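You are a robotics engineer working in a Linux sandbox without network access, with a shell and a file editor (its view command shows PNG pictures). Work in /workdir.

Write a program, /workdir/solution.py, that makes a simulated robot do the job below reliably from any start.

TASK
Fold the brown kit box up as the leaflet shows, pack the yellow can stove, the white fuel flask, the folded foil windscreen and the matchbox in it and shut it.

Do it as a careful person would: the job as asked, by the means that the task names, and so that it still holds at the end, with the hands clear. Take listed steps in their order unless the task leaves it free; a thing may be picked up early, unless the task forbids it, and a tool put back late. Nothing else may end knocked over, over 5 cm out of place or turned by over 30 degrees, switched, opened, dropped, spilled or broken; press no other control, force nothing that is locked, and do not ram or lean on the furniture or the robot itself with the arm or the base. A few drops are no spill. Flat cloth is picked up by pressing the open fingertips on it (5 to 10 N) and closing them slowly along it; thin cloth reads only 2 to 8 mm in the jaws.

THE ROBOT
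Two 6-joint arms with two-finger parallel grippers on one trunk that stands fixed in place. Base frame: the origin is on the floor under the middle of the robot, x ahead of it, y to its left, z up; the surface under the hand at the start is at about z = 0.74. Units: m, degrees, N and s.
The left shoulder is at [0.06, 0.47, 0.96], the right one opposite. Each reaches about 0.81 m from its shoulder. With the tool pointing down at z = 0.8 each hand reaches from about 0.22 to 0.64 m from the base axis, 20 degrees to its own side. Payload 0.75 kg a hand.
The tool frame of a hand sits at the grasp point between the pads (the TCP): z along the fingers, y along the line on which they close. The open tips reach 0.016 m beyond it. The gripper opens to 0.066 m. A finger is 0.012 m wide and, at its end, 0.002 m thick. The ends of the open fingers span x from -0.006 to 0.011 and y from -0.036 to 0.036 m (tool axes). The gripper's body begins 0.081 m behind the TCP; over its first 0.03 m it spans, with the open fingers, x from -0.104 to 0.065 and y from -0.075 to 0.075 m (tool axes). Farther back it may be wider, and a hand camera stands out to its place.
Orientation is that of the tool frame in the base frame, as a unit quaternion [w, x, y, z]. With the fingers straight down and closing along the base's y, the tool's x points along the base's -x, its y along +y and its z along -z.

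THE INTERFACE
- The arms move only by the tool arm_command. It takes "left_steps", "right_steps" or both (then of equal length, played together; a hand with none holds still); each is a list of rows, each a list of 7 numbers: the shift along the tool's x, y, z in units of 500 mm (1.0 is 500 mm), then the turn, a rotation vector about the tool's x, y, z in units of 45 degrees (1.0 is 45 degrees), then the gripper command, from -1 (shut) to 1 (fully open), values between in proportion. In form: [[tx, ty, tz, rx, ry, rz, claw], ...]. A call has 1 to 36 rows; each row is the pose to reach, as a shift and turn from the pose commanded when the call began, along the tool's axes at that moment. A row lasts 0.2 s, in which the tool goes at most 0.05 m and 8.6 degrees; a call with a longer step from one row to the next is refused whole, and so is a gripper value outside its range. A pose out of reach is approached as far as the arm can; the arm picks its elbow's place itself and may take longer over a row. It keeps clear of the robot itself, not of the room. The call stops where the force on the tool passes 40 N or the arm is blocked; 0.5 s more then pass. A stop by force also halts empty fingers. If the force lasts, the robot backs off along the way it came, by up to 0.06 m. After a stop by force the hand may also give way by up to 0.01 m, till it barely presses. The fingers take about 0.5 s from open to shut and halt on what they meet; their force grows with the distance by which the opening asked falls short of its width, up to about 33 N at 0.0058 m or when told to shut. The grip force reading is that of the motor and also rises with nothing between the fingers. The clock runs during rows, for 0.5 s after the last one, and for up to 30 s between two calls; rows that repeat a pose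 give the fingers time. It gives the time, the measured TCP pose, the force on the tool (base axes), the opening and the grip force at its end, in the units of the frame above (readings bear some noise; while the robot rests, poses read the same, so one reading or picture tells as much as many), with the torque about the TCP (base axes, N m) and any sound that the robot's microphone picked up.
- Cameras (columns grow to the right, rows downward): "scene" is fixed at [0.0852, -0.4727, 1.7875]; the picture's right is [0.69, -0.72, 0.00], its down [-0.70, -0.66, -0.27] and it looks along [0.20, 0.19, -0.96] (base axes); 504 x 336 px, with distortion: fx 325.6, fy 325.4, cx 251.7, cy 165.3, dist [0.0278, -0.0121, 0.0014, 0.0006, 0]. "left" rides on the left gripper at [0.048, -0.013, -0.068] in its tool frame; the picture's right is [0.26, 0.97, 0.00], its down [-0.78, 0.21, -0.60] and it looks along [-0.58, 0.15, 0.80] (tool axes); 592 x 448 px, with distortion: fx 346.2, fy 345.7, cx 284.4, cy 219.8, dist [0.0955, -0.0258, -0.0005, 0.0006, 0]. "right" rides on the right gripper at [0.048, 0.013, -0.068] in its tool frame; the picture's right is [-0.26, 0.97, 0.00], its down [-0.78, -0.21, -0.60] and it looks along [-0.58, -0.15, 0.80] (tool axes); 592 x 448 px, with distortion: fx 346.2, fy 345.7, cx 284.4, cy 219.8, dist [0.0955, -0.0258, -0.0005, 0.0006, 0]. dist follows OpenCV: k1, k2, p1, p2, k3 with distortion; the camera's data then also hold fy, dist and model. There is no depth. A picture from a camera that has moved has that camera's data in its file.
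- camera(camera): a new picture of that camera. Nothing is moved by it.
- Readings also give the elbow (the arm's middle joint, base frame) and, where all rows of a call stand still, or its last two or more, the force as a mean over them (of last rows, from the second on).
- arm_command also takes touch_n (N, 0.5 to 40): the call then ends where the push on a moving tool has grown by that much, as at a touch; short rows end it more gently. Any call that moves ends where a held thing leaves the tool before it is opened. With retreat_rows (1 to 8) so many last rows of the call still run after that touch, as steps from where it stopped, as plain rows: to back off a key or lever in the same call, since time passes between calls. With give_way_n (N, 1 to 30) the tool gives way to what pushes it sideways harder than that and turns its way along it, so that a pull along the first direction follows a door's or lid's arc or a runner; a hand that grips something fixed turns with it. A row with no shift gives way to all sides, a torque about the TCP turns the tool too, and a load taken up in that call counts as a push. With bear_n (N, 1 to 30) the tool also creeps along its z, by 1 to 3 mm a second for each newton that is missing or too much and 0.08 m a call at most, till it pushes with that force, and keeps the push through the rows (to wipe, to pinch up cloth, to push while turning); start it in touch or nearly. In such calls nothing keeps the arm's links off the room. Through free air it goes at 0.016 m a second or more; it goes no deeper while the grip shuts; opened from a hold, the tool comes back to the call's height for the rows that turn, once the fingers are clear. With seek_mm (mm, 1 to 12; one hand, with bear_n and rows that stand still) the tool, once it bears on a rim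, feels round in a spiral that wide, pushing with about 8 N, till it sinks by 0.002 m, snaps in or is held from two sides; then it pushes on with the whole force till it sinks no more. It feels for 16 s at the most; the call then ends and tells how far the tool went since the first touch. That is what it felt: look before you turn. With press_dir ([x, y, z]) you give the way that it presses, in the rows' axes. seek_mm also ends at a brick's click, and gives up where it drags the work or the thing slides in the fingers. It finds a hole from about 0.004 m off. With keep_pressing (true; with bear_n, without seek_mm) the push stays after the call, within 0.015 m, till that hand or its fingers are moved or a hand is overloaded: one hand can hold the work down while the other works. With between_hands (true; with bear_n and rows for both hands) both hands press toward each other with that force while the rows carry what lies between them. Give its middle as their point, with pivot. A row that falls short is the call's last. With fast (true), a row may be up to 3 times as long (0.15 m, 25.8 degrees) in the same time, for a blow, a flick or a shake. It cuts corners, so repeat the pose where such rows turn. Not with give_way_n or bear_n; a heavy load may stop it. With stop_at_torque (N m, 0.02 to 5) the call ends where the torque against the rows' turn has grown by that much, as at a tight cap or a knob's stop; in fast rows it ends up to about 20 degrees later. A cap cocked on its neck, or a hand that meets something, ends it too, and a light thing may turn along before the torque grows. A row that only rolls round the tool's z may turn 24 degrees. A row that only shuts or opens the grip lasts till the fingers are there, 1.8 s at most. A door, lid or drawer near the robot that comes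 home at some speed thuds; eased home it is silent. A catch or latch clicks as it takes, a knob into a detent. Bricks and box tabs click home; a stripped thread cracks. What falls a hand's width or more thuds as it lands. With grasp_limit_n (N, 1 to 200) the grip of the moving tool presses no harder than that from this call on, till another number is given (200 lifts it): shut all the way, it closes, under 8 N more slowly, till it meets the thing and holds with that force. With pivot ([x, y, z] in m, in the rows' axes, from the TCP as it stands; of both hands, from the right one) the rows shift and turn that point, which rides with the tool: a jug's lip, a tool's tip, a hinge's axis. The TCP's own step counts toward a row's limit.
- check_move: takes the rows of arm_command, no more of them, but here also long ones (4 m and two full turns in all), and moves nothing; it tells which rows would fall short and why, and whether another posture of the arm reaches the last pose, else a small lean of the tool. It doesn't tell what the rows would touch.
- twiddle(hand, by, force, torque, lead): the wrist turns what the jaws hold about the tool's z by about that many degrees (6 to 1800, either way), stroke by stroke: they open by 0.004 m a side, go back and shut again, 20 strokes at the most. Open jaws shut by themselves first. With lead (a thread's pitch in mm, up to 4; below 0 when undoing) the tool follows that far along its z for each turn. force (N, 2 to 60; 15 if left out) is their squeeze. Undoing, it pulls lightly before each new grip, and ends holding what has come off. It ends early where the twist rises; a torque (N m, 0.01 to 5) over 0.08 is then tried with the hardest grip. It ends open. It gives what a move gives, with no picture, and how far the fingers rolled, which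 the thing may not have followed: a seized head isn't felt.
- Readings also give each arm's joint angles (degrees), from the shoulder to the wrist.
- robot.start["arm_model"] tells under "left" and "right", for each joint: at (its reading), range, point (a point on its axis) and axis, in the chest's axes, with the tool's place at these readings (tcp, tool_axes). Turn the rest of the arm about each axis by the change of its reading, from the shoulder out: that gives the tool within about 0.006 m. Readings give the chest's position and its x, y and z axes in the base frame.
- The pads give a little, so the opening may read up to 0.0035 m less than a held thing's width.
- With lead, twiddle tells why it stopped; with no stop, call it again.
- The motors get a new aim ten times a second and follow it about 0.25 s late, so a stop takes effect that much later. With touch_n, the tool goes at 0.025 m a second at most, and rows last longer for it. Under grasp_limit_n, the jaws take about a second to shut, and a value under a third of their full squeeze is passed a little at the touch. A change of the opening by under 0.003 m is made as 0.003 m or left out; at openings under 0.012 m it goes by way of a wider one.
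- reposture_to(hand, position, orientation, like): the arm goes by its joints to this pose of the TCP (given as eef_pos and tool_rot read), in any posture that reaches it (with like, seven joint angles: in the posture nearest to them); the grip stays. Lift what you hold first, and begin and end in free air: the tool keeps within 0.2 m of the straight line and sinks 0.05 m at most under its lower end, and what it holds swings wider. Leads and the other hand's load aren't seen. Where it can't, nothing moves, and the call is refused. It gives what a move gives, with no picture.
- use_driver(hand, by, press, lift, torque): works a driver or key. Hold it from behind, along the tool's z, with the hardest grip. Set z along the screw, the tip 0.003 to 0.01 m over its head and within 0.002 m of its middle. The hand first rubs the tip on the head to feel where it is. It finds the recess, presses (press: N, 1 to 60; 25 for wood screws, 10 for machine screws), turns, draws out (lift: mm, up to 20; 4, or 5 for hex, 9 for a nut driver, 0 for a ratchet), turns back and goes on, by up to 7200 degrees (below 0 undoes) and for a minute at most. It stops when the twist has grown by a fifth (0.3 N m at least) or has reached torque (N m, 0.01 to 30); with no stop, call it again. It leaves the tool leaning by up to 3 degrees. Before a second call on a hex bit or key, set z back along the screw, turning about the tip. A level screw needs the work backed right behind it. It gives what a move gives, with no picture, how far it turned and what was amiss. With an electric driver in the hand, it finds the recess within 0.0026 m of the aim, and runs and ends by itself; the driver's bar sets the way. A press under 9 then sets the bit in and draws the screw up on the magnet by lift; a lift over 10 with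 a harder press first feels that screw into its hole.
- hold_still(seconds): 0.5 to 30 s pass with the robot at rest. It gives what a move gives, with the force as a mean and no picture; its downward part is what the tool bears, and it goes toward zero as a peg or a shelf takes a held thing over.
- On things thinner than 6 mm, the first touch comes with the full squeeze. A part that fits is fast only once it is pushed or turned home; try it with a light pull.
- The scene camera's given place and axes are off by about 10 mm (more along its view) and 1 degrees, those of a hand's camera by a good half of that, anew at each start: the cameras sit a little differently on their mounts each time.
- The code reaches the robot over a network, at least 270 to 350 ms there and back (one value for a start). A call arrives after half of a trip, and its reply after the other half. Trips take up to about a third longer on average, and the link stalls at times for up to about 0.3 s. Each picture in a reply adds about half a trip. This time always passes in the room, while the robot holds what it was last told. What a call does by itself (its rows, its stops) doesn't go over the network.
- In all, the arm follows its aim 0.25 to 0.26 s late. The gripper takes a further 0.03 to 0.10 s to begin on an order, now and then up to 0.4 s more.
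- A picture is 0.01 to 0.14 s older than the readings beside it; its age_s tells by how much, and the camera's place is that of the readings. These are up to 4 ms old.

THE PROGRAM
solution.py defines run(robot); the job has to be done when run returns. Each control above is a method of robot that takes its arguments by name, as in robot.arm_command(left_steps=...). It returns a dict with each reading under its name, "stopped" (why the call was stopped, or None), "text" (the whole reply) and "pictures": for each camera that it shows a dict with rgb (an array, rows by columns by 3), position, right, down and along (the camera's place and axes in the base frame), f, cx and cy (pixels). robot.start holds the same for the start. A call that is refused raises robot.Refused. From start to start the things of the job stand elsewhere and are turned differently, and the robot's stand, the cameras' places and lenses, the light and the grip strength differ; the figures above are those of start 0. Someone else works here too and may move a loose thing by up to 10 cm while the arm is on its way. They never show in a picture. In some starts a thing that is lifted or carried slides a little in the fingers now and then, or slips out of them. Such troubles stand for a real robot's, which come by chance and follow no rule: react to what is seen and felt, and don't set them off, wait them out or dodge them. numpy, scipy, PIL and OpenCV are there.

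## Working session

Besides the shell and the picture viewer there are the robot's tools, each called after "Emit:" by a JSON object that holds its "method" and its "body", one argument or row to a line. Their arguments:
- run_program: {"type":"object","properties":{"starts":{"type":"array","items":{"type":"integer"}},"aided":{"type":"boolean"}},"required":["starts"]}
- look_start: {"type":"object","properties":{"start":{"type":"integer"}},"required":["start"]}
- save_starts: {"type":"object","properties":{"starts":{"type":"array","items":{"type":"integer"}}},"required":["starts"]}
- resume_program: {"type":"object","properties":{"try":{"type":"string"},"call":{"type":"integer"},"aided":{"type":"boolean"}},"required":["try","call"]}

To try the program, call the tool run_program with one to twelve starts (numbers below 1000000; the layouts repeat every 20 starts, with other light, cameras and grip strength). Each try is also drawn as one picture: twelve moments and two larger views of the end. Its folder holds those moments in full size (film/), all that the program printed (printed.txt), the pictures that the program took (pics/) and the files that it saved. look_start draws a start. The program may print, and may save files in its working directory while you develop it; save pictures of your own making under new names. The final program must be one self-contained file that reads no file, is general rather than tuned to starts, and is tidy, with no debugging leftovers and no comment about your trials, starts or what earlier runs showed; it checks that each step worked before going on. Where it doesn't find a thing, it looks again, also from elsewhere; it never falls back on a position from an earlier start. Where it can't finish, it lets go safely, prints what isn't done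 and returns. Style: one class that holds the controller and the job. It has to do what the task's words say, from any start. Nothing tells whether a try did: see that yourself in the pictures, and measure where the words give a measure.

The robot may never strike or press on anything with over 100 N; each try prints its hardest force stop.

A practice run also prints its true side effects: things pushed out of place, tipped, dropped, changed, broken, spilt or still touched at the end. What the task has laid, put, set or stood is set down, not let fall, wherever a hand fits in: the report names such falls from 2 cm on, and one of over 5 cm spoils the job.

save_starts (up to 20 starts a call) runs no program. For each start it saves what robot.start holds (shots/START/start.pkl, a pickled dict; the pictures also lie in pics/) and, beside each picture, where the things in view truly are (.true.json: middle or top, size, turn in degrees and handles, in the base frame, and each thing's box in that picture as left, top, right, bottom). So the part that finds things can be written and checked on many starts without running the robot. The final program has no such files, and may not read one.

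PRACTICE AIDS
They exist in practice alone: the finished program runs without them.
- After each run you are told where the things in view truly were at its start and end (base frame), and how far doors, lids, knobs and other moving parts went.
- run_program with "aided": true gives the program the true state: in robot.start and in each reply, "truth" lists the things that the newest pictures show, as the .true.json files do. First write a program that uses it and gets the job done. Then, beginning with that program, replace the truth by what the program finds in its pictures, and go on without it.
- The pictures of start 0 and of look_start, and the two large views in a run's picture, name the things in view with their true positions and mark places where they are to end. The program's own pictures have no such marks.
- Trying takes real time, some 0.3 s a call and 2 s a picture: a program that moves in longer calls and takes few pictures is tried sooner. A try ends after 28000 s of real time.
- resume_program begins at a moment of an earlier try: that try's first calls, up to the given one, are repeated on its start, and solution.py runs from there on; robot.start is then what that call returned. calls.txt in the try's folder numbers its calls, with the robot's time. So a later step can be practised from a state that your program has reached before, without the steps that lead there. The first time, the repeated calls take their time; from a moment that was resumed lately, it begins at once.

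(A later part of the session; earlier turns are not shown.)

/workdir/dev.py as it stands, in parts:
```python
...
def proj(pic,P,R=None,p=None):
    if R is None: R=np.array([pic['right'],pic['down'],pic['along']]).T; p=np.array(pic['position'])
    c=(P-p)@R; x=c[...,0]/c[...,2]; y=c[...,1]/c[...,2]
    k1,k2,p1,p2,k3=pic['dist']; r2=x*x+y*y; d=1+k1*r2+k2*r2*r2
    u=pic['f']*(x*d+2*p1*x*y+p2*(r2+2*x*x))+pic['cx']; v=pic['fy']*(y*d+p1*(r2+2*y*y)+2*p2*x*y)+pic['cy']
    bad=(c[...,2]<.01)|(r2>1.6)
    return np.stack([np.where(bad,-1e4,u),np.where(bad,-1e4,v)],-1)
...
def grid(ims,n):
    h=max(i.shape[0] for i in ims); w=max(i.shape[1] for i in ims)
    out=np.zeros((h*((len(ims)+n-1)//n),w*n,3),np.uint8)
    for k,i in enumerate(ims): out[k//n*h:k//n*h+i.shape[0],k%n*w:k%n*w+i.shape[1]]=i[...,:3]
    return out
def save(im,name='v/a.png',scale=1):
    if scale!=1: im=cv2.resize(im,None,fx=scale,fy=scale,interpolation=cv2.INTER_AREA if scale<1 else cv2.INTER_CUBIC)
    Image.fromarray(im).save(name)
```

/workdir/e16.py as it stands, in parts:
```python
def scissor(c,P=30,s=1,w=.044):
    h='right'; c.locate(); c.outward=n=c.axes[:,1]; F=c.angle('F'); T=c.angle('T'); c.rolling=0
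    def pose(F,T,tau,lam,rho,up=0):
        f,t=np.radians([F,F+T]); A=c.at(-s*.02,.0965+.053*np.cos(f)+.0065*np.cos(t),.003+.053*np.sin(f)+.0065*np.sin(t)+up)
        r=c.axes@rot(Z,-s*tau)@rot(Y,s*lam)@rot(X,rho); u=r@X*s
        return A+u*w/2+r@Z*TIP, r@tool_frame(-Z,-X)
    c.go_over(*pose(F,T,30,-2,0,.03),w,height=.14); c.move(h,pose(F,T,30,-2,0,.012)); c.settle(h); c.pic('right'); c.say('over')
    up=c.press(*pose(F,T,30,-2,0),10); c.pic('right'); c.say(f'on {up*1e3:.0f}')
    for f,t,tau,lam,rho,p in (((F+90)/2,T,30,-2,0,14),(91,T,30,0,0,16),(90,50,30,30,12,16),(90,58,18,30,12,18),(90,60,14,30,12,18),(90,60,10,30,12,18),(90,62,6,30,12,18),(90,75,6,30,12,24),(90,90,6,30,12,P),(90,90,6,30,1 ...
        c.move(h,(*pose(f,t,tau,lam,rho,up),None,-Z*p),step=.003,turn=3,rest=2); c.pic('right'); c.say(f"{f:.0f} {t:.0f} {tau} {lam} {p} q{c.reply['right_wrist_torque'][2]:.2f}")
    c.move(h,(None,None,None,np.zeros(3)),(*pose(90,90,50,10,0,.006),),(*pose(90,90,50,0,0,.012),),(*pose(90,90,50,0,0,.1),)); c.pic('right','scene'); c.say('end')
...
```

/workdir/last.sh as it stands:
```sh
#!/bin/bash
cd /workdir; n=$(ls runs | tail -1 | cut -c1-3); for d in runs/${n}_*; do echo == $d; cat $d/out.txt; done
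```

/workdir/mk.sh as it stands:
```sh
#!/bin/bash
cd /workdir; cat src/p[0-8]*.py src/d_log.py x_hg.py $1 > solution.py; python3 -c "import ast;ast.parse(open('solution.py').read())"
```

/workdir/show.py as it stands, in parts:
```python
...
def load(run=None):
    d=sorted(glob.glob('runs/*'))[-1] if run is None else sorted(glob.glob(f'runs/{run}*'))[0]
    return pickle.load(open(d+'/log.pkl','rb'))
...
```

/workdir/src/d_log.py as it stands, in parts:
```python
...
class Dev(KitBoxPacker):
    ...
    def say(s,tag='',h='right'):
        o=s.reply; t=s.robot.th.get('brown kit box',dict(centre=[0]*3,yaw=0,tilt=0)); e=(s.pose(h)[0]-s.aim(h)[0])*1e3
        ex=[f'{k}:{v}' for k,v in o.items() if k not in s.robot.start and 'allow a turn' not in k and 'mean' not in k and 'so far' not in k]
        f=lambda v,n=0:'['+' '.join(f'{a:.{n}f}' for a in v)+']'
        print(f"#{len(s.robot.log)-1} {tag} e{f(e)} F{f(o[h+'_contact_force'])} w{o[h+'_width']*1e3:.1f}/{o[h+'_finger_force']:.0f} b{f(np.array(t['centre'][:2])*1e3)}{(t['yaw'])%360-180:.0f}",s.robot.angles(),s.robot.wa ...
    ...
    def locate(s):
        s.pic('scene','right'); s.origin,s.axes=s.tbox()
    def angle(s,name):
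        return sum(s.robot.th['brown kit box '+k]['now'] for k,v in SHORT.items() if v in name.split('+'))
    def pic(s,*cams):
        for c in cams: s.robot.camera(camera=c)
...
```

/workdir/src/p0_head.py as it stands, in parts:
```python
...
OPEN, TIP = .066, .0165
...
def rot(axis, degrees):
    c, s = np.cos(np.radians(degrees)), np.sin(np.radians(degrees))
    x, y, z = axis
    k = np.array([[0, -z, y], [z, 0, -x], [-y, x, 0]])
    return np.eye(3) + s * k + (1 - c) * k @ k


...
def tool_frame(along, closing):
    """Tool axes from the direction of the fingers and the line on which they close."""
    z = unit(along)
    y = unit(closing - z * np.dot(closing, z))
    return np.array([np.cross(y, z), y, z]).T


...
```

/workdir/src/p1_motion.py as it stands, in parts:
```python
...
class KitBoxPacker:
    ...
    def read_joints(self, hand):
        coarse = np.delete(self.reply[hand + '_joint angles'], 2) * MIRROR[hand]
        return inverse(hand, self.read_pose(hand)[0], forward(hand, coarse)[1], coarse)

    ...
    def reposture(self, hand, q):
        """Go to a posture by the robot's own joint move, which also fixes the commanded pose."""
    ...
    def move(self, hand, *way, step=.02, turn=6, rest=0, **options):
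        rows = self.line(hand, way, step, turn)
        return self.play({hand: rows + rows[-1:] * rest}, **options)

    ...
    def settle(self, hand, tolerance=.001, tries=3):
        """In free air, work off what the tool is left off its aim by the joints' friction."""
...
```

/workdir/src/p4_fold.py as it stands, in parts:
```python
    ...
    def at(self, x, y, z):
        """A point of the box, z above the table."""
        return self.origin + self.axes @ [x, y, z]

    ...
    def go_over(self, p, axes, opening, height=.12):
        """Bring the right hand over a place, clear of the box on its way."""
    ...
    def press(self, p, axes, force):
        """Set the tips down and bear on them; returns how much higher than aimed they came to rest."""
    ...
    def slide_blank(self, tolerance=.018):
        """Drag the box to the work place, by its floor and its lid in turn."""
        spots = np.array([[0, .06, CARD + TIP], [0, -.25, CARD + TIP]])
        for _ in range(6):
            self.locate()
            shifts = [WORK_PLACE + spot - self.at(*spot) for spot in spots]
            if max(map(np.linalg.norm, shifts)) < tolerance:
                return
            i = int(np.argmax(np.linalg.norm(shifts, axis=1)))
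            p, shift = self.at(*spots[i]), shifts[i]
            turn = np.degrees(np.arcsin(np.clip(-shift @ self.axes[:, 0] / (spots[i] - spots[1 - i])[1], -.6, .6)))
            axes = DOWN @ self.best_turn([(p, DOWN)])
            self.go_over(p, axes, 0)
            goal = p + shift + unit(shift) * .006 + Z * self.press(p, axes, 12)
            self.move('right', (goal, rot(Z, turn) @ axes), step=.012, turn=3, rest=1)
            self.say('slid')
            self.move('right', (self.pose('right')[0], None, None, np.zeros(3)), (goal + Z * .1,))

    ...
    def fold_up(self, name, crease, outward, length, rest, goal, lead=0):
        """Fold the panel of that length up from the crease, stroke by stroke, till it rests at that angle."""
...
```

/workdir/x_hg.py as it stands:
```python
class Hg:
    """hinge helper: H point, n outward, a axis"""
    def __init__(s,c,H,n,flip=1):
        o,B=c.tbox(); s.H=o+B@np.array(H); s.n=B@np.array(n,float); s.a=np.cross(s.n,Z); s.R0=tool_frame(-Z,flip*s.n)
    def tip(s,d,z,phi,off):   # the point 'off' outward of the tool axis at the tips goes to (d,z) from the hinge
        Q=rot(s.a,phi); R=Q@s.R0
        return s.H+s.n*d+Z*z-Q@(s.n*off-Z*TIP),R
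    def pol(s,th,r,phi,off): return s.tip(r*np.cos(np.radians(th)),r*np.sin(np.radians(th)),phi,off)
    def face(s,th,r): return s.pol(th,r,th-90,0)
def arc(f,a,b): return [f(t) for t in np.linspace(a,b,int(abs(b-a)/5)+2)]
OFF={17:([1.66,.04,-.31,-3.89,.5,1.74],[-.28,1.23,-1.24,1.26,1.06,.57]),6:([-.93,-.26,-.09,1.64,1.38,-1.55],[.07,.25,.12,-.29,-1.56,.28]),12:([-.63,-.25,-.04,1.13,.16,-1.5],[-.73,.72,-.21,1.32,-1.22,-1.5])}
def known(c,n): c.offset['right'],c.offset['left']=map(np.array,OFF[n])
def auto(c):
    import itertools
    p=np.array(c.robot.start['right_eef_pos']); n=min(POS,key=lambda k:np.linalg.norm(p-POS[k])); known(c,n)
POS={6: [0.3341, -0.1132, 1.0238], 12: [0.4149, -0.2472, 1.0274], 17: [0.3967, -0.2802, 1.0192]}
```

Emit:
{"method": "resume_program", "body": {
  "try": "064_start17",
  "call": 665,
  "aided": true
}}

```text
start 17: the program ran to its end; ended at 1330 s after 39 calls; force stops 0; side effects: none; picture: runs/070_start17/film.png
truly, at the start (base frame, m): brown kit box middle [0.409, -0.329, 0.741], turned -179.0 degrees; yellow can stove middle [0.402, -0.044, 0.772], turned 110.0 degrees; brown kit box inside top [0.409, -0.331, 0.743], turned -179.0 degrees; white fuel flask middle [0.473, 0.025, 0.761], turned 110.0 degrees; folded foil windscreen middle [0.553, 0.054, 0.758], turned 110.0 degrees; matchbox middle [0.373, 0.036, 0.757], turned -160.0 degrees; brown kit box front wall middle [0.407, -0.206, 0.741], turned to -0.0 degrees (shut 90.0, open 0.0); brown kit box wall top middle [0.406, -0.176, 0.741], turned to -0.0 degrees (shut 90.0, open 0.0); brown kit box right side middle [0.286, -0.331, 0.741], turned to 0.0 degrees (shut 90.0, open 0.0); brown kit box inner wall middle [0.405, -0.146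, 0.741], turned to -0.0 degrees (shut 90.0, open 0.0); brown kit box right front ear middle [0.284, -0.209, 0.741], turned to -0.0 degrees (shut 90.0, open 0.0); brown kit box left side middle [0.532, -0.326, 0.741], turned to 0.0 degrees (shut 90.0, open 0.0); brown kit box left front ear middle [0.53, -0.204, 0.741], turned to -0.0 degrees (shut 90.0, open 0.0); brown kit box back wall middle [0.412, -0.452, 0.741], turned to -0.0 degrees (shut 90.0, open 0.0); brown kit box right back ear middle [0.289, -0.454, 0.741], turned to 0.0 degrees (shut 90.0, open 0.0); brown kit box left back ear middle [0.535, -0.449, 0.741], turned to 0.0 degrees (shut 90.0, open 0.0)
truly, at the end (base frame, m): brown kit box middle [0.435, -0.353, 0.742], turned 180.0 degrees; yellow can stove middle [0.402, -0.044, 0.772], turned 110.0 degrees; brown kit box inside top [0.435, -0.355, 0.743], turned 180.0 degrees; white fuel flask middle [0.473, 0.025, 0.761], turned 110.0 degrees; folded foil windscreen middle [0.553, 0.054, 0.758], turned 110.0 degrees; matchbox middle [0.373, 0.036, 0.757], turned -160.0 degrees; brown kit box inner wall middle [0.436, -0.272, 0.791], turned to 87.7 degrees (shut 90.0, open 0.0); brown kit box wall top middle [0.436, -0.247, 0.797], turned to 34.0 degrees (shut 90.0, open 0.0); brown kit box front wall middle [0.436, -0.251, 0.768], turned to 77.7 degrees (shut 90.0, open 0.0); brown kit box right side middle [0.338, -0.353, 0.768], turned to 88.8 degrees (shut 90.0, open 0.0); brown kit box left side middle [0.533, -0.354, 0.768], turned to 88.4 degrees (shut 90.0, open 0.0); brown kit box left back ear middle [0.503, -0.451, 0.769], turned to 80.8 degrees (shut 90.0, open 0.0); brown kit box back wall middle [0.435, -0.476, 0.742], turned to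 -0.0 degrees (shut 90.0, open 0.0); box leaflet middle [0.719, -0.344, 0.873], turned -87.0 degrees; brown kit box lid middle [0.434, -0.594, 0.741], turned to 0.0 degrees (shut 90.0, open 0.0); brown kit box right lid wing middle [0.322, -0.598, 0.742], turned to 0.7 degrees (shut 90.0, open 0.0)
truly, parts that move: brown kit box front wall turns from 90 (shut) to 0 (open) degrees: -0 at the start, -0 to 90.5 on the way, 77.7 at the end; brown kit box wall top turns from 90 (shut) to 0 (open) degrees: -0 at the start, -0 to 64 on the way, 34 at the end; brown kit box right side turns from 90 (shut) to 0 (open) degrees: 0 at the start, 0 to 89 on the way, 88.8 at the end; brown kit box inner wall turns from 90 (shut) to 0 (open) degrees: -0 at the start, -0 to 104.4 on the way, 87.7 at the end; brown kit box right front ear turns from 90 (shut) to 0 (open) degrees: -0 at the start, -0 to -0 on the way, -0 at the end; brown kit box left side turns from 90 (shut) to 0 (open) degrees: 0 at the start, 0 to 89.6 on the way, 88.4 at the end; brown kit box left front ear turns from 90 (shut) to 0 (open) degrees: -0 at the start, -0 to -0 on the way, -0 at the end; brown kit box back wall turns from 90 (shut) to 0 (open) degrees: -0 at the start, -0 to -0 on the way, -0 at the end
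```

```bash
cd /workdir && ./last.sh
```

```text
== runs/070_start17
#10 over e[-0 -1 -1] F[9 3 -4] w43.9/0 b[434 -384]-1 F=75 T=32 I=88 SR=89 SL=89 eLB=81   
#16 on 1 e[-2 0 0] F[-0 -1 8] w43.7/0 b[434 -384]-1 F=73   
#18 82 32 30 -2 14 q-0.06 e[-2 3 -1] F[6 5 7] w43.7/0 b[434 -384]-1 F=78 I=87   
#20 91 32 30 0 16 q-0.04 e[-2 -2 -1] F[-3 -1 11] w43.7/0 b[433 -384]-1 F=90 T=42   
#22 90 50 30 30 16 q0.06 e[-0 -3 -3] F[-7 0 18] w45.5/5 b[434 -384]-1 T=64 I=92   
#24 90 58 18 30 18 q-0.16 e[-1 -14 -18] F[-9 -2 3] w43.9/0 b[434 -383]-1 F=88 T=43 I=104   
#26 90 60 14 30 18 q-0.21 e[-0 -14 -18] F[-9 -1 3] w43.9/0 b[435 -378]-1 T=39 I=103   
#28 90 60 10 30 18 q-0.16 e[-0 -13 -18] F[-10 -2 4] w43.9/0 b[436 -372]-1 F=86 I=101   
#30 90 62 6 30 18 q-0.20 e[0 -14 -18] F[-9 -3 3] w43.9/0 b[437 -370]-1    
#32 90 75 6 30 24 q-0.08 e[2 -16 -24] F[1 0 3] w43.9/0 b[437 -369]-1 T=37   
#34 90 90 6 30 30 q0.02 e[2 -20 -29] F[1 0 5] w43.7/0 b[437 -369]-1 I=99   
#36 90 90 6 30 35 q0.01 e[2 -20 -30] F[-4 1 10] w43.5/0 b[437 -369]-1    
#39 end e[1 -0 -0] F[1 -1 -5] w43.9/0 b[435 -353]0 F=78 T=34 I=88   
```

```bash
cd /workdir && sed -i 's/A=c.at(-s\*.02,.0965+/A=c.at(-s*.02,.0995+/; s/(90,58,18,30,12,18),(90,60,14,30,12,18),(90,60,10,30,12,18),(90,62,6,30,12,18),(90,75,6,30,12,24),(90,90,6,30,12,P),(90,90,6,30,12,P+5)/(90,58,22,30,12,16),(90,60,17,30,12,16),(90,60,13,30,12,16),(90,62,9,30,12,16),(90,75,9,30,12,24),(90,90,9,30,12,P),(90,90,9,30,12,P+5)/' e16.py; ./mk.sh e16.py
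```

```text
(no output)
```

Emit:
{"method": "resume_program", "body": {
  "try": "064_start17",
  "call": 665,
  "aided": true
}}

```text
start 17: the program ran to its end; ended at 1329 s after 38 calls; force stops 0; side effects: none; picture: runs/071_start17/film.png
truly, at the start (base frame, m): brown kit box middle [0.409, -0.329, 0.741], turned -179.0 degrees; yellow can stove middle [0.402, -0.044, 0.772], turned 110.0 degrees; brown kit box inside top [0.409, -0.331, 0.743], turned -179.0 degrees; white fuel flask middle [0.473, 0.025, 0.761], turned 110.0 degrees; folded foil windscreen middle [0.553, 0.054, 0.758], turned 110.0 degrees; matchbox middle [0.373, 0.036, 0.757], turned -160.0 degrees; brown kit box front wall middle [0.407, -0.206, 0.741], turned to -0.0 degrees (shut 90.0, open 0.0); brown kit box wall top middle [0.406, -0.176, 0.741], turned to -0.0 degrees (shut 90.0, open 0.0); brown kit box right side middle [0.286, -0.331, 0.741], turned to 0.0 degrees (shut 90.0, open 0.0); brown kit box inner wall middle [0.405, -0.146, 0.741], turned to -0.0 degrees (shut 90.0, open 0.0); brown kit box right front ear middle [0.284, -0.209, 0.741], turned to -0.0 degrees (shut 90.0, open 0.0); brown kit box left side middle [0.532, -0.326, 0.741], turned to 0.0 degrees (shut 90.0, open 0.0); brown kit box left front ear middle [0.53, -0.204, 0.741], turned to -0.0 degrees (shut 90.0, open 0.0); brown kit box back wall middle [0.412, -0.452, 0.741], turned to -0.0 degrees (shut 90.0, open 0.0); brown kit box right back ear middle [0.289, -0.454, 0.741], turned to 0.0 degrees (shut 90.0, open 0.0); brown kit box left back ear middle [0.535, -0.449, 0.741], turned to 0.0 degrees (shut 90.0, open 0.0)
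truly, at the end (base frame, m): brown kit box middle [0.432, -0.349, 0.742], turned 179.0 degrees; yellow can stove middle [0.402, -0.044, 0.772], turned 110.0 degrees; brown kit box inside top [0.432, -0.35, 0.743], turned 179.0 degrees; white fuel flask middle [0.473, 0.025, 0.761], turned 110.0 degrees; folded foil windscreen middle [0.553, 0.054, 0.758], turned 110.0 degrees; matchbox middle [0.373, 0.036, 0.757], turned -160.0 degrees; brown kit box inner wall middle [0.434, -0.266, 0.792], turned to 82.2 degrees (shut 90.0, open 0.0); brown kit box wall top middle [0.434, -0.24, 0.796], turned to 38.0 degrees (shut 90.0, open 0.0); brown kit box front wall middle [0.434, -0.245, 0.767], turned to 75.1 degrees (shut 90.0, open 0.0); brown kit box right side middle [0.335, -0.347, 0.768], turned to 88.8 degrees (shut 90.0, open 0.0); brown kit box left side middle [0.53, -0.35, 0.768], turned to 88.7 degrees (shut 90.0, open 0.0); brown kit box left back ear middle [0.499, -0.448, 0.769], turned to 80.8 degrees (shut 90.0, open 0.0); brown kit box back wall middle [0.431, -0.472, 0.742], turned to -0.0 degrees (shut 90.0, open 0.0); box leaflet middle [0.719, -0.344, 0.873], turned -87.0 degrees; brown kit box lid middle [0.429, -0.59, 0.741], turned to 0.0 degrees (shut 90.0, open 0.0); brown kit box right lid wing middle [0.316, -0.592, 0.742], turned to 0.7 degrees (shut 90.0, open 0.0)
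truly, parts that move: brown kit box front wall turns from 90 (shut) to 0 (open) degrees: -0 at the start, -0 to 90.5 on the way, 75.1 at the end; brown kit box wall top turns from 90 (shut) to 0 (open) degrees: -0 at the start, -0 to 77.5 on the way, 38 at the end; brown kit box right side turns from 90 (shut) to 0 (open) degrees: 0 at the start, 0 to 89 on the way, 88.8 at the end; brown kit box inner wall turns from 90 (shut) to 0 (open) degrees: -0 at the start, -0 to 92.5 on the way, 82.2 at the end; brown kit box right front ear turns from 90 (shut) to 0 (open) degrees: -0 at the start, -0 to -0 on the way, -0 at the end; brown kit box left side turns from 90 (shut) to 0 (open) degrees: 0 at the start, 0 to 89.6 on the way, 88.7 at the end; brown kit box left front ear turns from 90 (shut) to 0 (open) degrees: -0 at the start, -0 to -0 on the way, -0 at the end; brown kit box back wall turns from 90 (shut) to 0 (open) degrees: -0 at the start, -0 to -0 on the way, -0 at the end
```

```bash
cd /workdir && ./last.sh
```

```text
== runs/071_start17
#10 over e[0 -0 1] F[-1 -0 -4] w43.9/0 b[434 -384]-1 F=75 T=32 I=88 SR=89 SL=89 eLB=81   
#15 on 1 e[-3 0 -0] F[-2 -1 7] w43.7/0 b[434 -384]-1    
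#17 82 32 30 -2 14 q-0.16 e[-3 4 -1] F[6 6 8] w43.9/0 b[434 -384]-1 F=78 T=34 I=87   
#19 91 32 30 0 16 q0.02 e[-2 0 -1] F[1 2 14] w43.9/0 b[434 -384]-1 F=90 T=40   
#21 90 50 30 30 16 q0.08 e[-1 -2 -1] F[-5 -0 23] w46.0/7 b[434 -384]-1 T=58   
#23 90 58 22 30 16 q-0.14 e[-1 -2 -1] F[-6 0 22] w46.0/6 b[434 -384]-1 T=65 I=89   
#25 90 60 17 30 16 q-0.25 e[-1 -2 -2] F[-10 -2 21] w46.0/8 b[434 -384]-1 T=72   
#27 90 60 13 30 16 q-0.34 e[-1 -3 -2] F[-10 -2 21] w46.2/7 b[434 -384]-1 T=78   
#29 90 62 9 30 16 q-0.16 e[-1 -11 -16] F[-6 -1 4] w43.9/0 b[433 -365]0 F=86 T=46 I=92   
#31 90 75 9 30 24 q-0.02 e[0 -15 -24] F[0 -0 3] w43.9/0 b[434 -365]-1 F=84 T=42 I=91   
#33 90 90 9 30 30 q-0.03 e[-2 -18 -29] F[0 1 6] w43.7/0 b[434 -365]-1    
#35 90 90 9 30 35 q0.00 e[-1 -18 -30] F[4 2 13] w43.0/0 b[434 -365]-1    
#38 end e[-0 -0 -0] F[0 0 -5] w43.9/0 b[432 -349]-1 F=75 T=38 I=82   
```

```bash
cd /workdir && cat dev.py | head -40; cat > t6.py <<'E'
from dev import *
from scipy.spatial.transform import Rotation as Ro
ims=[]
for n in range(0,20,2):
    S=pickle.load(open(f'shots/{n}/start.pkl','rb')); p=S['pictures']['right']; w,x,y,z=S['right_tool_rot']; R=Ro.from_quat([x,y,z,w]).as_matrix(); P=np.array(S['right_eef_pos'])
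    im=cv2.resize(((p['rgb']/255.)**.5*255).astype(np.uint8),None,fx=3,fy=3,interpolation=cv2.INTER_CUBIC)
    for s in(-1,1):
        uv=proj(p,np.array([P+R@[x,s*.033,.016] for x in(-.006,0,.006,.011)]))*3+1
        for k,u in enumerate(uv): cv2.circle(im,tuple(u.astype(int)),3,[(255,0,0),(0,255,0),(0,0,255),(255,255,0)][k],-1)
        c=uv[1].astype(int); ims.append(im[max(c[1]-130,0):c[1]+130,max(c[0]-130,0):c[0]+130][::-1,::-1].copy())
save(grid(ims,5),scale=1)
E
python3 t6.py
```

```text
import numpy as np, cv2, pickle, json
from PIL import Image
from scipy.spatial.transform import Rotation as Rot
def Rz(a): return Rot.from_euler('z',a,degrees=True).as_matrix()
def proj(pic,P,R=None,p=None):
    if R is None: R=np.array([pic['right'],pic['down'],pic['along']]).T; p=np.array(pic['position'])
    c=(P-p)@R; x=c[...,0]/c[...,2]; y=c[...,1]/c[...,2]
    k1,k2,p1,p2,k3=pic['dist']; r2=x*x+y*y; d=1+k1*r2+k2*r2*r2
    u=pic['f']*(x*d+2*p1*x*y+p2*(r2+2*x*x))+pic['cx']; v=pic['fy']*(y*d+p1*(r2+2*y*y)+2*p2*x*y)+pic['cy']
    bad=(c[...,2]<.01)|(r2>1.6)
    return np.stack([np.where(bad,-1e4,u),np.where(bad,-1e4,v)],-1)
def ortho(pic,c,yaw,xr=(-.2,.2),yr=(-.42,.26),res=.0005,z=.743,R=None,p=None):
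    ys=np.arange(yr[1],yr[0],-res); xs=np.arange(xr[1],xr[0],-res)
    Y,X=np.meshgrid(ys,xs); P=np.stack([X,Y,0*X],-1)@Rz(yaw).T+[c[0],c[1],z]
    uv=proj(pic,P,R,p).astype(np.float32)
    return cv2.remap(pic['rgb'],uv[...,0],uv[...,1],cv2.INTER_CUBIC)
def grid(ims,n):
    h=max(i.shape[0] for i in ims); w=max(i.shape[1] for i in ims)
    out=np.zeros((h*((len(ims)+n-1)//n),w*n,3),np.uint8)
    for k,i in enumerate(ims): out[k//n*h:k//n*h+i.shape[0],k%n*w:k%n*w+i.shape[1]]=i[...,:3]
    return out
def save(im,name='v/a.png',scale=1):
    if scale!=1: im=cv2.resize(im,None,fx=scale,fy=scale,interpolation=cv2.INTER_AREA if scale<1 else cv2.INTER_CUBIC)
    Image.fromarray(im).save(name)
```

View /workdir/v/a.png

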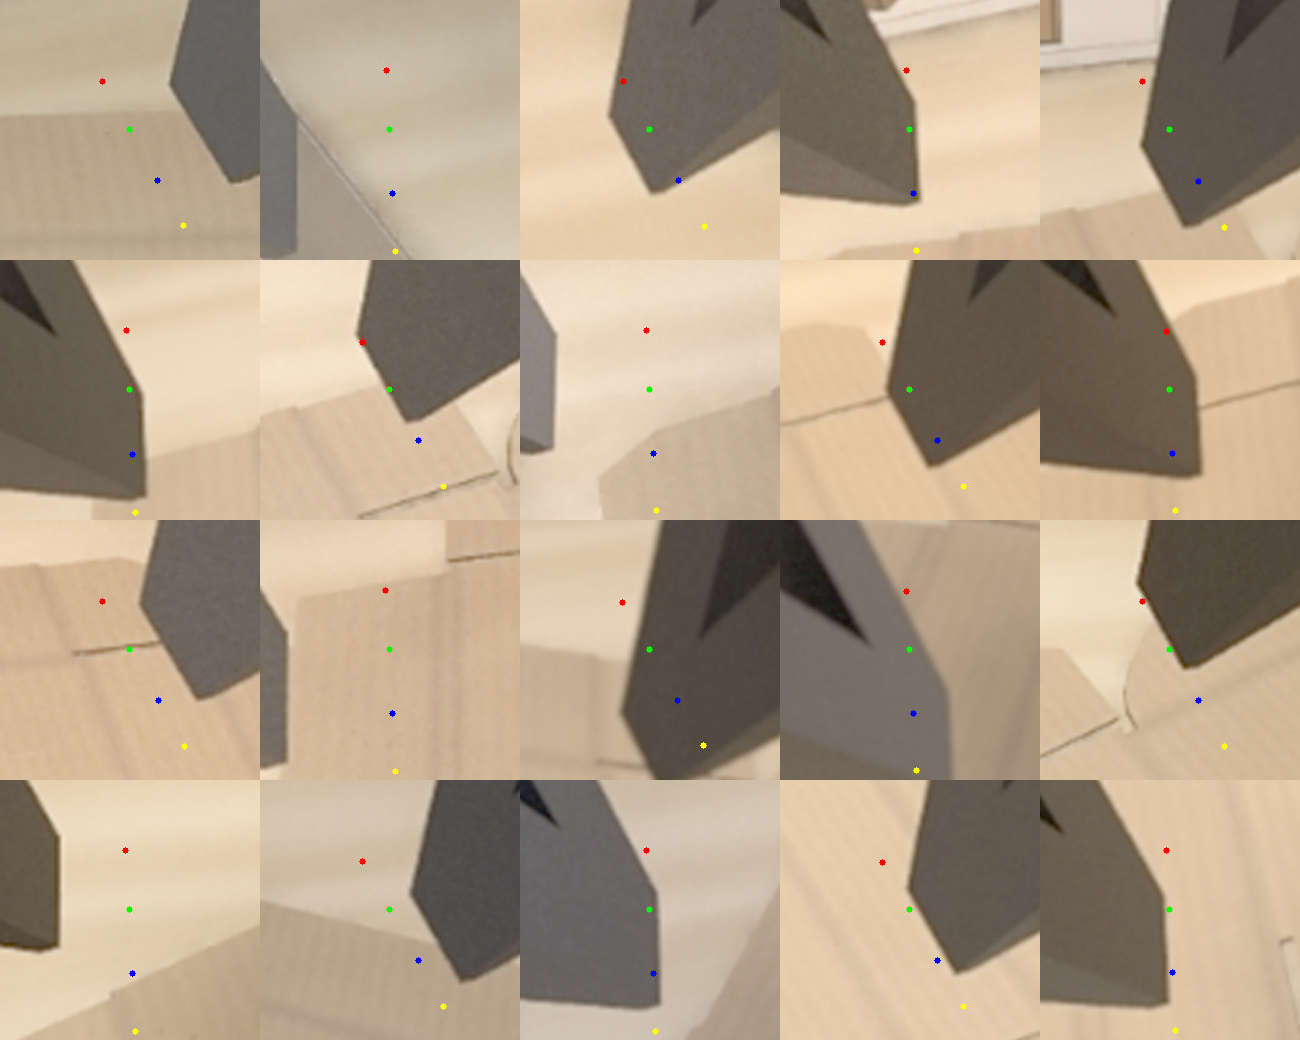

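```bash
cd /workdir
cat > e16.py <<'E'
def scissor(c,P=30,s=1,w=.044):
    h='right'; c.locate(); c.outward=n=c.axes[:,1]; F=c.angle('F'); T=c.angle('T'); c.rolling=0
    def pose(F,T,tau,lam,rho,up=0):
        f,t=np.radians([F,F+T]); A=c.at(-s*.02,.0995+.053*np.cos(f)+.0065*np.cos(t),.003+.053*np.sin(f)+.0065*np.sin(t)+up)
        r=c.axes@rot(Z,-s*tau)@rot(Y,s*lam)@rot(X,rho); u=r@X*s
        return A+u*w/2+r@[0,.0025,TIP], r@tool_frame(-Z,-X)
    c.go_over(*pose(F,T,30,-2,0,.03),w,height=.14); c.move(h,pose(F,T,30,-2,0,.012)); c.settle(h); c.pic('right'); c.say('over')
    up=c.press(*pose(F,T,30,-2,0),10); c.pic('right'); c.say(f'on {up*1e3:.0f}')
    for f,t,tau,lam,rho,p in (((F+90)/2,T,30,-2,0,14),(91,T,30,0,0,16),(90,45,30,30,12,10),(90,55,20,30,12,10),(90,58,15,30,12,10),(90,60,11,30,12,12),(90,62,8,30,12,14),(90,75,8,30,12,22),(90,90,8,30,12,P),(90,90,8,30,12,P+5)):
        c.move(h,(*pose(f,t,tau,lam,rho,up),None,-Z*p),step=.003,turn=3,rest=2); c.pic('right'); c.say(f"{f:.0f} {t:.0f} {tau} {lam} {p} q{c.reply['right_wrist_torque'][2]:.2f}")
    c.move(h,(None,None,None,np.zeros(3)),(*pose(90,90,50,10,0,.006),),(*pose(90,90,50,0,0,.012),),(*pose(90,90,50,0,0,.1),)); c.pic('right','scene'); c.say('end')
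def job(c):
    known(c,17); h='right'; c.tips=lambda t:None; c.reposture(h,c.read_joints(h))
    scissor(c)
E
./mk.sh e16.py
```

```text
(no output)
```

Emit:
{"method": "resume_program", "body": {
  "try": "064_start17",
  "call": 665,
  "aided": true
}}

```text
start 17: the program ran to its end; ended at 1330 s after 39 calls; force stops 2, the hardest at 44 N; side effects: none; picture: runs/072_start17/film.png
truly, at the start (base frame, m): brown kit box middle [0.409, -0.329, 0.741], turned -179.0 degrees; yellow can stove middle [0.402, -0.044, 0.772], turned 110.0 degrees; brown kit box inside top [0.409, -0.331, 0.743], turned -179.0 degrees; white fuel flask middle [0.473, 0.025, 0.761], turned 110.0 degrees; folded foil windscreen middle [0.553, 0.054, 0.758], turned 110.0 degrees; matchbox middle [0.373, 0.036, 0.757], turned -160.0 degrees; brown kit box front wall middle [0.407, -0.206, 0.741], turned to -0.0 degrees (shut 90.0, open 0.0); brown kit box wall top middle [0.406, -0.176, 0.741], turned to -0.0 degrees (shut 90.0, open 0.0); brown kit box right side middle [0.286, -0.331, 0.741], turned to 0.0 degrees (shut 90.0, open 0.0); brown kit box inner wall middle [0.405, -0.146, 0.741], turned to -0.0 degrees (shut 90.0, open 0.0); brown kit box right front ear middle [0.284, -0.209, 0.741], turned to -0.0 degrees (shut 90.0, open 0.0); brown kit box left side middle [0.532, -0.326, 0.741], turned to 0.0 degrees (shut 90.0, open 0.0); brown kit box left front ear middle [0.53, -0.204, 0.741], turned to -0.0 degrees (shut 90.0, open 0.0); brown kit box back wall middle [0.412, -0.452, 0.741], turned to -0.0 degrees (shut 90.0, open 0.0); brown kit box right back ear middle [0.289, -0.454, 0.741], turned to 0.0 degrees (shut 90.0, open 0.0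); brown kit box left back ear middle [0.535, -0.449, 0.741], turned to 0.0 degrees (shut 90.0, open 0.0)
truly, at the end (base frame, m): brown kit box middle [0.439, -0.383, 0.742], turned 179.0 degrees; yellow can stove middle [0.402, -0.044, 0.772], turned 110.0 degrees; brown kit box inside top [0.439, -0.385, 0.743], turned 179.0 degrees; white fuel flask middle [0.473, 0.025, 0.761], turned 110.0 degrees; folded foil windscreen middle [0.553, 0.054, 0.758], turned 110.0 degrees; matchbox middle [0.373, 0.036, 0.757], turned -160.0 degrees; brown kit box wall top middle [0.44, -0.289, 0.795], turned to 88.2 degrees (shut 90.0, open 0.0); brown kit box inner wall middle [0.44, -0.293, 0.769], turned to 91.1 degrees (shut 90.0, open 0.0); brown kit box front wall middle [0.44, -0.286, 0.768], turned to 89.5 degrees (shut 90.0, open 0.0); brown kit box right side middle [0.342, -0.381, 0.768], turned to 89.2 degrees (shut 90.0, open 0.0); brown kit box left side middle [0.535, -0.385, 0.768], turned to 89.2 degrees (shut 90.0, open 0.0); brown kit box left back ear middle [0.505, -0.482, 0.768], turned to 80.8 degrees (shut 90.0, open 0.0); brown kit box back wall middle [0.436, -0.506, 0.742], turned to -0.0 degrees (shut 90.0, open 0.0); box leaflet middle [0.719, -0.344, 0.873], turned -87.0 degrees; kit goods board middle [0.468, 0.023, 0.75], turned 110.0 degrees; brown kit box lid middle [0.434, -0.624, 0.741], turned to 0.0 degrees (shut 90.0, open 0.0)
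truly, parts that move: brown kit box front wall turns from 90 (shut) to 0 (open) degrees: -0 at the start, -0 to 90.5 on the way, 89.5 at the end; brown kit box wall top turns from 90 (shut) to 0 (open) degrees: -0 at the start, -0 to 88.2 on the way, 88.2 at the end; brown kit box right side turns from 90 (shut) to 0 (open) degrees: 0 at the start, 0 to 89.2 on the way, 89.2 at the end; brown kit box inner wall turns from 90 (shut) to 0 (open) degrees: -0 at the start, -0 to 114.8 on the way, 91.1 at the end; brown kit box right front ear turns from 90 (shut) to 0 (open) degrees: -0 at the start, -0 to -0 on the way, -0 at the end; brown kit box left side turns from 90 (shut) to 0 (open) degrees: 0 at the start, 0 to 89.7 on the way, 89.2 at the end; brown kit box left front ear turns from 90 (shut) to 0 (open) degrees: -0 at the start, -0 to -0 on the way, -0 at the end; brown kit box back wall turns from 90 (shut) to 0 (open) degrees: -0 at the start, -0 to -0 on the way, -0 at the end
```

```bash
cd /workdir && ./last.sh
```

```text
== runs/072_start17
#10 over e[-1 0 0] F[8 4 -4] w43.9/0 b[434 -384]-1 F=75 T=32 I=88 SR=89 SL=89 eLB=81   
#16 on 1 e[-2 0 -0] F[3 1 10] w43.9/0 b[433 -384]-1 F=73   
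#18 82 32 30 -2 14 q-0.09 e[-2 2 -0] F[7 4 8] w43.9/0 b[433 -384]-1 F=78 I=87   
#20 91 32 30 0 16 q-0.02 e[-2 -1 -0] F[-2 1 12] w43.7/0 b[433 -384]-1 F=90 T=38   
#22 90 45 30 30 10 q-0.01 e[-1 -0 -0] F[-11 0 14] w45.3/4 b[433 -384]-1 F=88 T=49 I=100   
#24 90 55 20 30 10 q-0.17 e[-1 -3 0] F[-9 -2 15] w45.5/6 b[433 -384]-1 F=90 T=53 I=108   
#26 90 58 15 30 10 q-0.26 e[-1 -3 0] F[-12 -3 15] w45.8/6 b[433 -384]-1 T=55 I=114   
#28 90 60 11 30 12 q-0.26 e[-0 -3 -0] F[-11 -2 16] w45.8/7 b[434 -384]-1 T=60 I=115   
#30 90 62 8 30 14 q-0.63 e[0 -4 -1] F[-12 -3 21] w45.8/6 b[435 -384]-1 T=67 I=112   
#32 90 75 8 30 22 q-0.37 e[1 -4 -1] F[-6 0 29] w46.0/7 b[435 -384]0 T=80 I=100    heard:click, click
#34 90 90 8 30 30 q0.01 e[0 0 0] F[-4 -1 4] w44.4/2 b[435 -384]0 T=87 I=93   stopped in r stopped in row 5 (right hand):the force on the tool passed its limit at 42 N (the readings are from after the stop); the commanded pose is now the measured one
#36 90 90 8 30 35 q0.02 e[0 0 0] F[-4 0 -0] w58.0/0 b[435 -384]0 T=88 I=91   stopped in r stopped in row 10 (right hand):the force on the tool passed its limit at 44 N (the readings are from after the stop); the commanded pose is now the measured one
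#39 end e[2 0 4] F[2 1 -5] w44.2/0 b[439 -383]-1    
```

```bash
cd /workdir
sed -i 's/spots = np.array(\[\[0, .06, CARD + TIP\]/spots = np.array([[0, .0, CARD + TIP]/' src/p4_fold.py
cat > e17.py <<'E'
def job(c):
    known(c,17); h='right'; c.tips=lambda t:None; c.reposture(h,c.read_joints(h))
    c.fold_up('fl',(0,-.332),-Y,.0455,88,170)
    c.fold_up('wL',(.092,-.255),X,.0425,90,170)
    c.fold_up('wR',(-.092,-.255),-X,.0425,90,170)
    c.go_over(c.at(0,-.2,.2),c.axes@tool_frame(-Z,-Y),OPEN); c.pic('right','scene'); c.say('end')
E
./mk.sh e17.py
```

```text
(no output)
```

Emit:
{"method": "resume_program", "body": {
  "try": "072_start17",
  "call": 704,
  "aided": true
}}

```text
start 17: the program crashed; ended at 1332 s after 3 calls; force stops 2, the hardest at 44 N; side effects: none; picture: runs/073_start17/film.png
truly, at the start (base frame, m): brown kit box middle [0.409, -0.329, 0.741], turned -179.0 degrees; yellow can stove middle [0.402, -0.044, 0.772], turned 110.0 degrees; brown kit box inside top [0.409, -0.331, 0.743], turned -179.0 degrees; white fuel flask middle [0.473, 0.025, 0.761], turned 110.0 degrees; folded foil windscreen middle [0.553, 0.054, 0.758], turned 110.0 degrees; matchbox middle [0.373, 0.036, 0.757], turned -160.0 degrees; brown kit box front wall middle [0.407, -0.206, 0.741], turned to -0.0 degrees (shut 90.0, open 0.0); brown kit box wall top middle [0.406, -0.176, 0.741], turned to -0.0 degrees (shut 90.0, open 0.0); brown kit box right side middle [0.286, -0.331, 0.741], turned to 0.0 degrees (shut 90.0, open 0.0); brown kit box inner wall middle [0.405, -0.146, 0.741], turned to -0.0 degrees (shut 90.0, open 0.0); brown kit box right front ear middle [0.284, -0.209, 0.741], turned to -0.0 degrees (shut 90.0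, open 0.0); brown kit box left side middle [0.532, -0.326, 0.741], turned to 0.0 degrees (shut 90.0, open 0.0); brown kit box left front ear middle [0.53, -0.204, 0.741], turned to -0.0 degrees (shut 90.0, open 0.0); brown kit box back wall middle [0.412, -0.452, 0.741], turned to -0.0 degrees (shut 90.0, open 0.0); brown kit box right back ear middle [0.289, -0.454, 0.741], turned to 0.0 degrees (shut 90.0, open 0.0); brown kit box left back ear middle [0.535, -0.449, 0.741], turned to 0.0 degrees (shut 90.0, open 0.0)
truly, at the end (base frame, m): brown kit box middle [0.439, -0.383, 0.742], turned 179.0 degrees; yellow can stove middle [0.402, -0.044, 0.772], turned 110.0 degrees; brown kit box inside top [0.439, -0.385, 0.743], turned 179.0 degrees; white fuel flask middle [0.473, 0.025, 0.761], turned 110.0 degrees; folded foil windscreen middle [0.553, 0.054, 0.758], turned 110.0 degrees; matchbox middle [0.373, 0.036, 0.757], turned -160.0 degrees; brown kit box wall top middle [0.44, -0.289, 0.795], turned to 88.2 degrees (shut 90.0, open 0.0); brown kit box inner wall middle [0.44, -0.293, 0.769], turned to 91.1 degrees (shut 90.0, open 0.0); brown kit box front wall middle [0.44, -0.286, 0.768], turned to 89.5 degrees (shut 90.0, open 0.0); brown kit box right side middle [0.342, -0.381, 0.768], turned to 89.2 degrees (shut 90.0, open 0.0); brown kit box left side middle [0.535, -0.385, 0.768], turned to 89.2 degrees (shut 90.0, open 0.0); brown kit box left back ear middle [0.505, -0.482, 0.768], turned to 80.8 degrees (shut 90.0, open 0.0); brown kit box back wall middle [0.436, -0.506, 0.742], turned to -0.0 degrees (shut 90.0, open 0.0); box leaflet middle [0.719, -0.344, 0.873], turned -87.0 degrees; kit goods board middle [0.468, 0.023, 0.75], turned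 110.0 degrees; brown kit box lid middle [0.434, -0.624, 0.741], turned to 0.0 degrees (shut 90.0, open 0.0)
truly, parts that move: brown kit box front wall turns from 90 (shut) to 0 (open) degrees: -0 at the start, -0 to 90.5 on the way, 89.5 at the end; brown kit box wall top turns from 90 (shut) to 0 (open) degrees: -0 at the start, -0 to 88.2 on the way, 88.2 at the end; brown kit box right side turns from 90 (shut) to 0 (open) degrees: 0 at the start, 0 to 89.2 on the way, 89.2 at the end; brown kit box inner wall turns from 90 (shut) to 0 (open) degrees: -0 at the start, -0 to 114.8 on the way, 91.1 at the end; brown kit box right front ear turns from 90 (shut) to 0 (open) degrees: -0 at the start, -0 to -0 on the way, -0 at the end; brown kit box left side turns from 90 (shut) to 0 (open) degrees: 0 at the start, 0 to 89.7 on the way, 89.2 at the end; brown kit box left front ear turns from 90 (shut) to 0 (open) degrees: -0 at the start, -0 to -0 on the way, -0 at the end; brown kit box back wall turns from 90 (shut) to 0 (open) degrees: -0 at the start, -0 to -0 on the way, -0 at the end
Traceback (most recent call last):
  File "solution.py", line 527, in run
    try: job(c)
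         ~~~^^^
  File "solution.py", line 547, in job
    c.fold_up('fl',(0,-.332),-Y,.0455,88,170)
    ~~~~~~~~~^^^^^^^^^^^^^^^^^^^^^^^^^^^^^^^^
  File "solution.py", line 412, in fold_up
    angle = self.angle(name)
  File "solution.py", line 522, in angle
    return sum(s.robot.th['brown kit box '+k]['now'] for k,v in SHORT.items() if v in name.split('+'))
  File "solution.py", line 522, in <genexpr>
    return sum(s.robot.th['brown kit box '+k]['now'] for k,v in SHORT.items() if v in name.split('+'))
               ~~~~~~~~~~^^^^^^^^^^^^^^^^^^^^
KeyError: 'brown kit box lid flap'
```

```bash
cd /workdir && ./last.sh | grep -v '^#[0-9]*  to' | cut -c1-150
```

```text
== runs/073_start17
```

```bash
cd /workdir && sed -i "s/return sum(s.robot.th\['brown kit box '+k\]\['now'\] for/return sum(s.robot.th.get('brown kit box '+k,{'now':0})['now'] for/" src/d_log.py; ./mk.sh e17.py
```

```text
(no output)
```

Emit:
{"method": "resume_program", "body": {
  "try": "072_start17",
  "call": 704,
  "aided": true
}}

```text
start 17: the program ran to its end; ended at 1855 s after 240 calls; force stops 0; side effects: none; picture: runs/074_start17/film.png
truly, at the start (base frame, m): brown kit box middle [0.409, -0.329, 0.741], turned -179.0 degrees; yellow can stove middle [0.402, -0.044, 0.772], turned 110.0 degrees; brown kit box inside top [0.409, -0.331, 0.743], turned -179.0 degrees; white fuel flask middle [0.473, 0.025, 0.761], turned 110.0 degrees; folded foil windscreen middle [0.553, 0.054, 0.758], turned 110.0 degrees; matchbox middle [0.373, 0.036, 0.757], turned -160.0 degrees; brown kit box front wall middle [0.407, -0.206, 0.741], turned to -0.0 degrees (shut 90.0, open 0.0); brown kit box wall top middle [0.406, -0.176, 0.741], turned to -0.0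 degrees (shut 90.0, open 0.0); brown kit box right side middle [0.286, -0.331, 0.741], turned to 0.0 degrees (shut 90.0, open 0.0); brown kit box inner wall middle [0.405, -0.146, 0.741], turned to -0.0 degrees (shut 90.0, open 0.0); brown kit box right front ear middle [0.284, -0.209, 0.741], turned to -0.0 degrees (shut 90.0, open 0.0); brown kit box left side middle [0.532, -0.326, 0.741], turned to 0.0 degrees (shut 90.0, open 0.0); brown kit box left front ear middle [0.53, -0.204, 0.741], turned to -0.0 degrees (shut 90.0, open 0.0); brown kit box back wall middle [0.412, -0.452, 0.741], turned to -0.0 degrees (shut 90.0, open 0.0); brown kit box right back ear middle [0.289, -0.454, 0.741], turned to 0.0 degrees (shut 90.0, open 0.0); brown kit box left back ear middle [0.535, -0.449, 0.741], turned to 0.0 degrees (shut 90.0, open 0.0)
truly, at the end (base frame, m): brown kit box middle [0.409, -0.377, 0.742], turned -180.0 degrees; yellow can stove middle [0.402, -0.044, 0.772], turned 110.0 degrees; brown kit box inside top [0.409, -0.378, 0.743], turned -180.0 degrees; white fuel flask middle [0.473, 0.025, 0.761], turned 110.0 degrees; folded foil windscreen middle [0.553, 0.054, 0.758], turned 110.0 degrees; matchbox middle [0.373, 0.036, 0.757], turned -160.0 degrees; brown kit box lid middle [0.409, -0.618, 0.741], turned to 0.0 degrees (shut 90.0, open 0.0); brown kit box right lid wing middle [0.319, -0.621, 0.762], turned to 96.1 degrees (shut 90.0, open 0.0); brown kit box right back ear middle [0.341, -0.475, 0.768], turned to 80.7 degrees (shut 90.0, open 0.0); brown kit box left back ear middle [0.477, -0.475, 0.768], turned to 80.7 degrees (shut 90.0, open 0.0); brown kit box back wall middle [0.409, -0.5, 0.742], turned to -0.0 degrees (shut 90.0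, open 0.0); brown kit box lid flap middle [0.409, -0.707, 0.763], turned to 96.6 degrees (shut 90.0, open 0.0); brown kit box right side middle [0.312, -0.377, 0.768], turned to 89.1 degrees (shut 90.0, open 0.0); brown kit box left side middle [0.506, -0.377, 0.768], turned to 89.1 degrees (shut 90.0, open 0.0); brown kit box wall top middle [0.409, -0.283, 0.795], turned to 87.8 degrees (shut 90.0, open 0.0); green camp t-shirt middle [0.662, -0.71, 0.775], its own corners (two of the hem, then the upper outer ends) [[0.742, -0.715, 0.742], [0.666, -0.733, 0.741], [0.649, -0.611, 0.741], [0.722, -0.783, 0.743]], the middle of its top edge [0.584, -0.649, 0.743], 17% lying open
truly, parts that move: brown kit box front wall turns from 90 (shut) to 0 (open) degrees: -0 at the start, -0 to 89.5 on the way, 89.5 at the end; brown kit box wall top turns from 90 (shut) to 0 (open) degrees: -0 at the start, -0 to 88.2 on the way, 87.8 at the end; brown kit box right side turns from 90 (shut) to 0 (open) degrees: 0 at the start, 0 to 89.2 on the way, 89.1 at the end; brown kit box inner wall turns from 90 (shut) to 0 (open) degrees: -0 at the start, -0 to 91.4 on the way, 91.4 at the end; brown kit box right front ear turns from 90 (shut) to 0 (open) degrees: -0 at the start, -0 to -0 on the way, -0 at the end; brown kit box left side turns from 90 (shut) to 0 (open) degrees: 0 at the start, 0 to 89.2 on the way, 89.1 at the end; brown kit box left front ear turns from 90 (shut) to 0 (open) degrees: -0 at the start, -0 to -0 on the way, -0 at the end; brown kit box back wall turns from 90 (shut) to 0 (open) degrees: -0 at the start, -0.1 to -0 on the way, -0 at the end
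```

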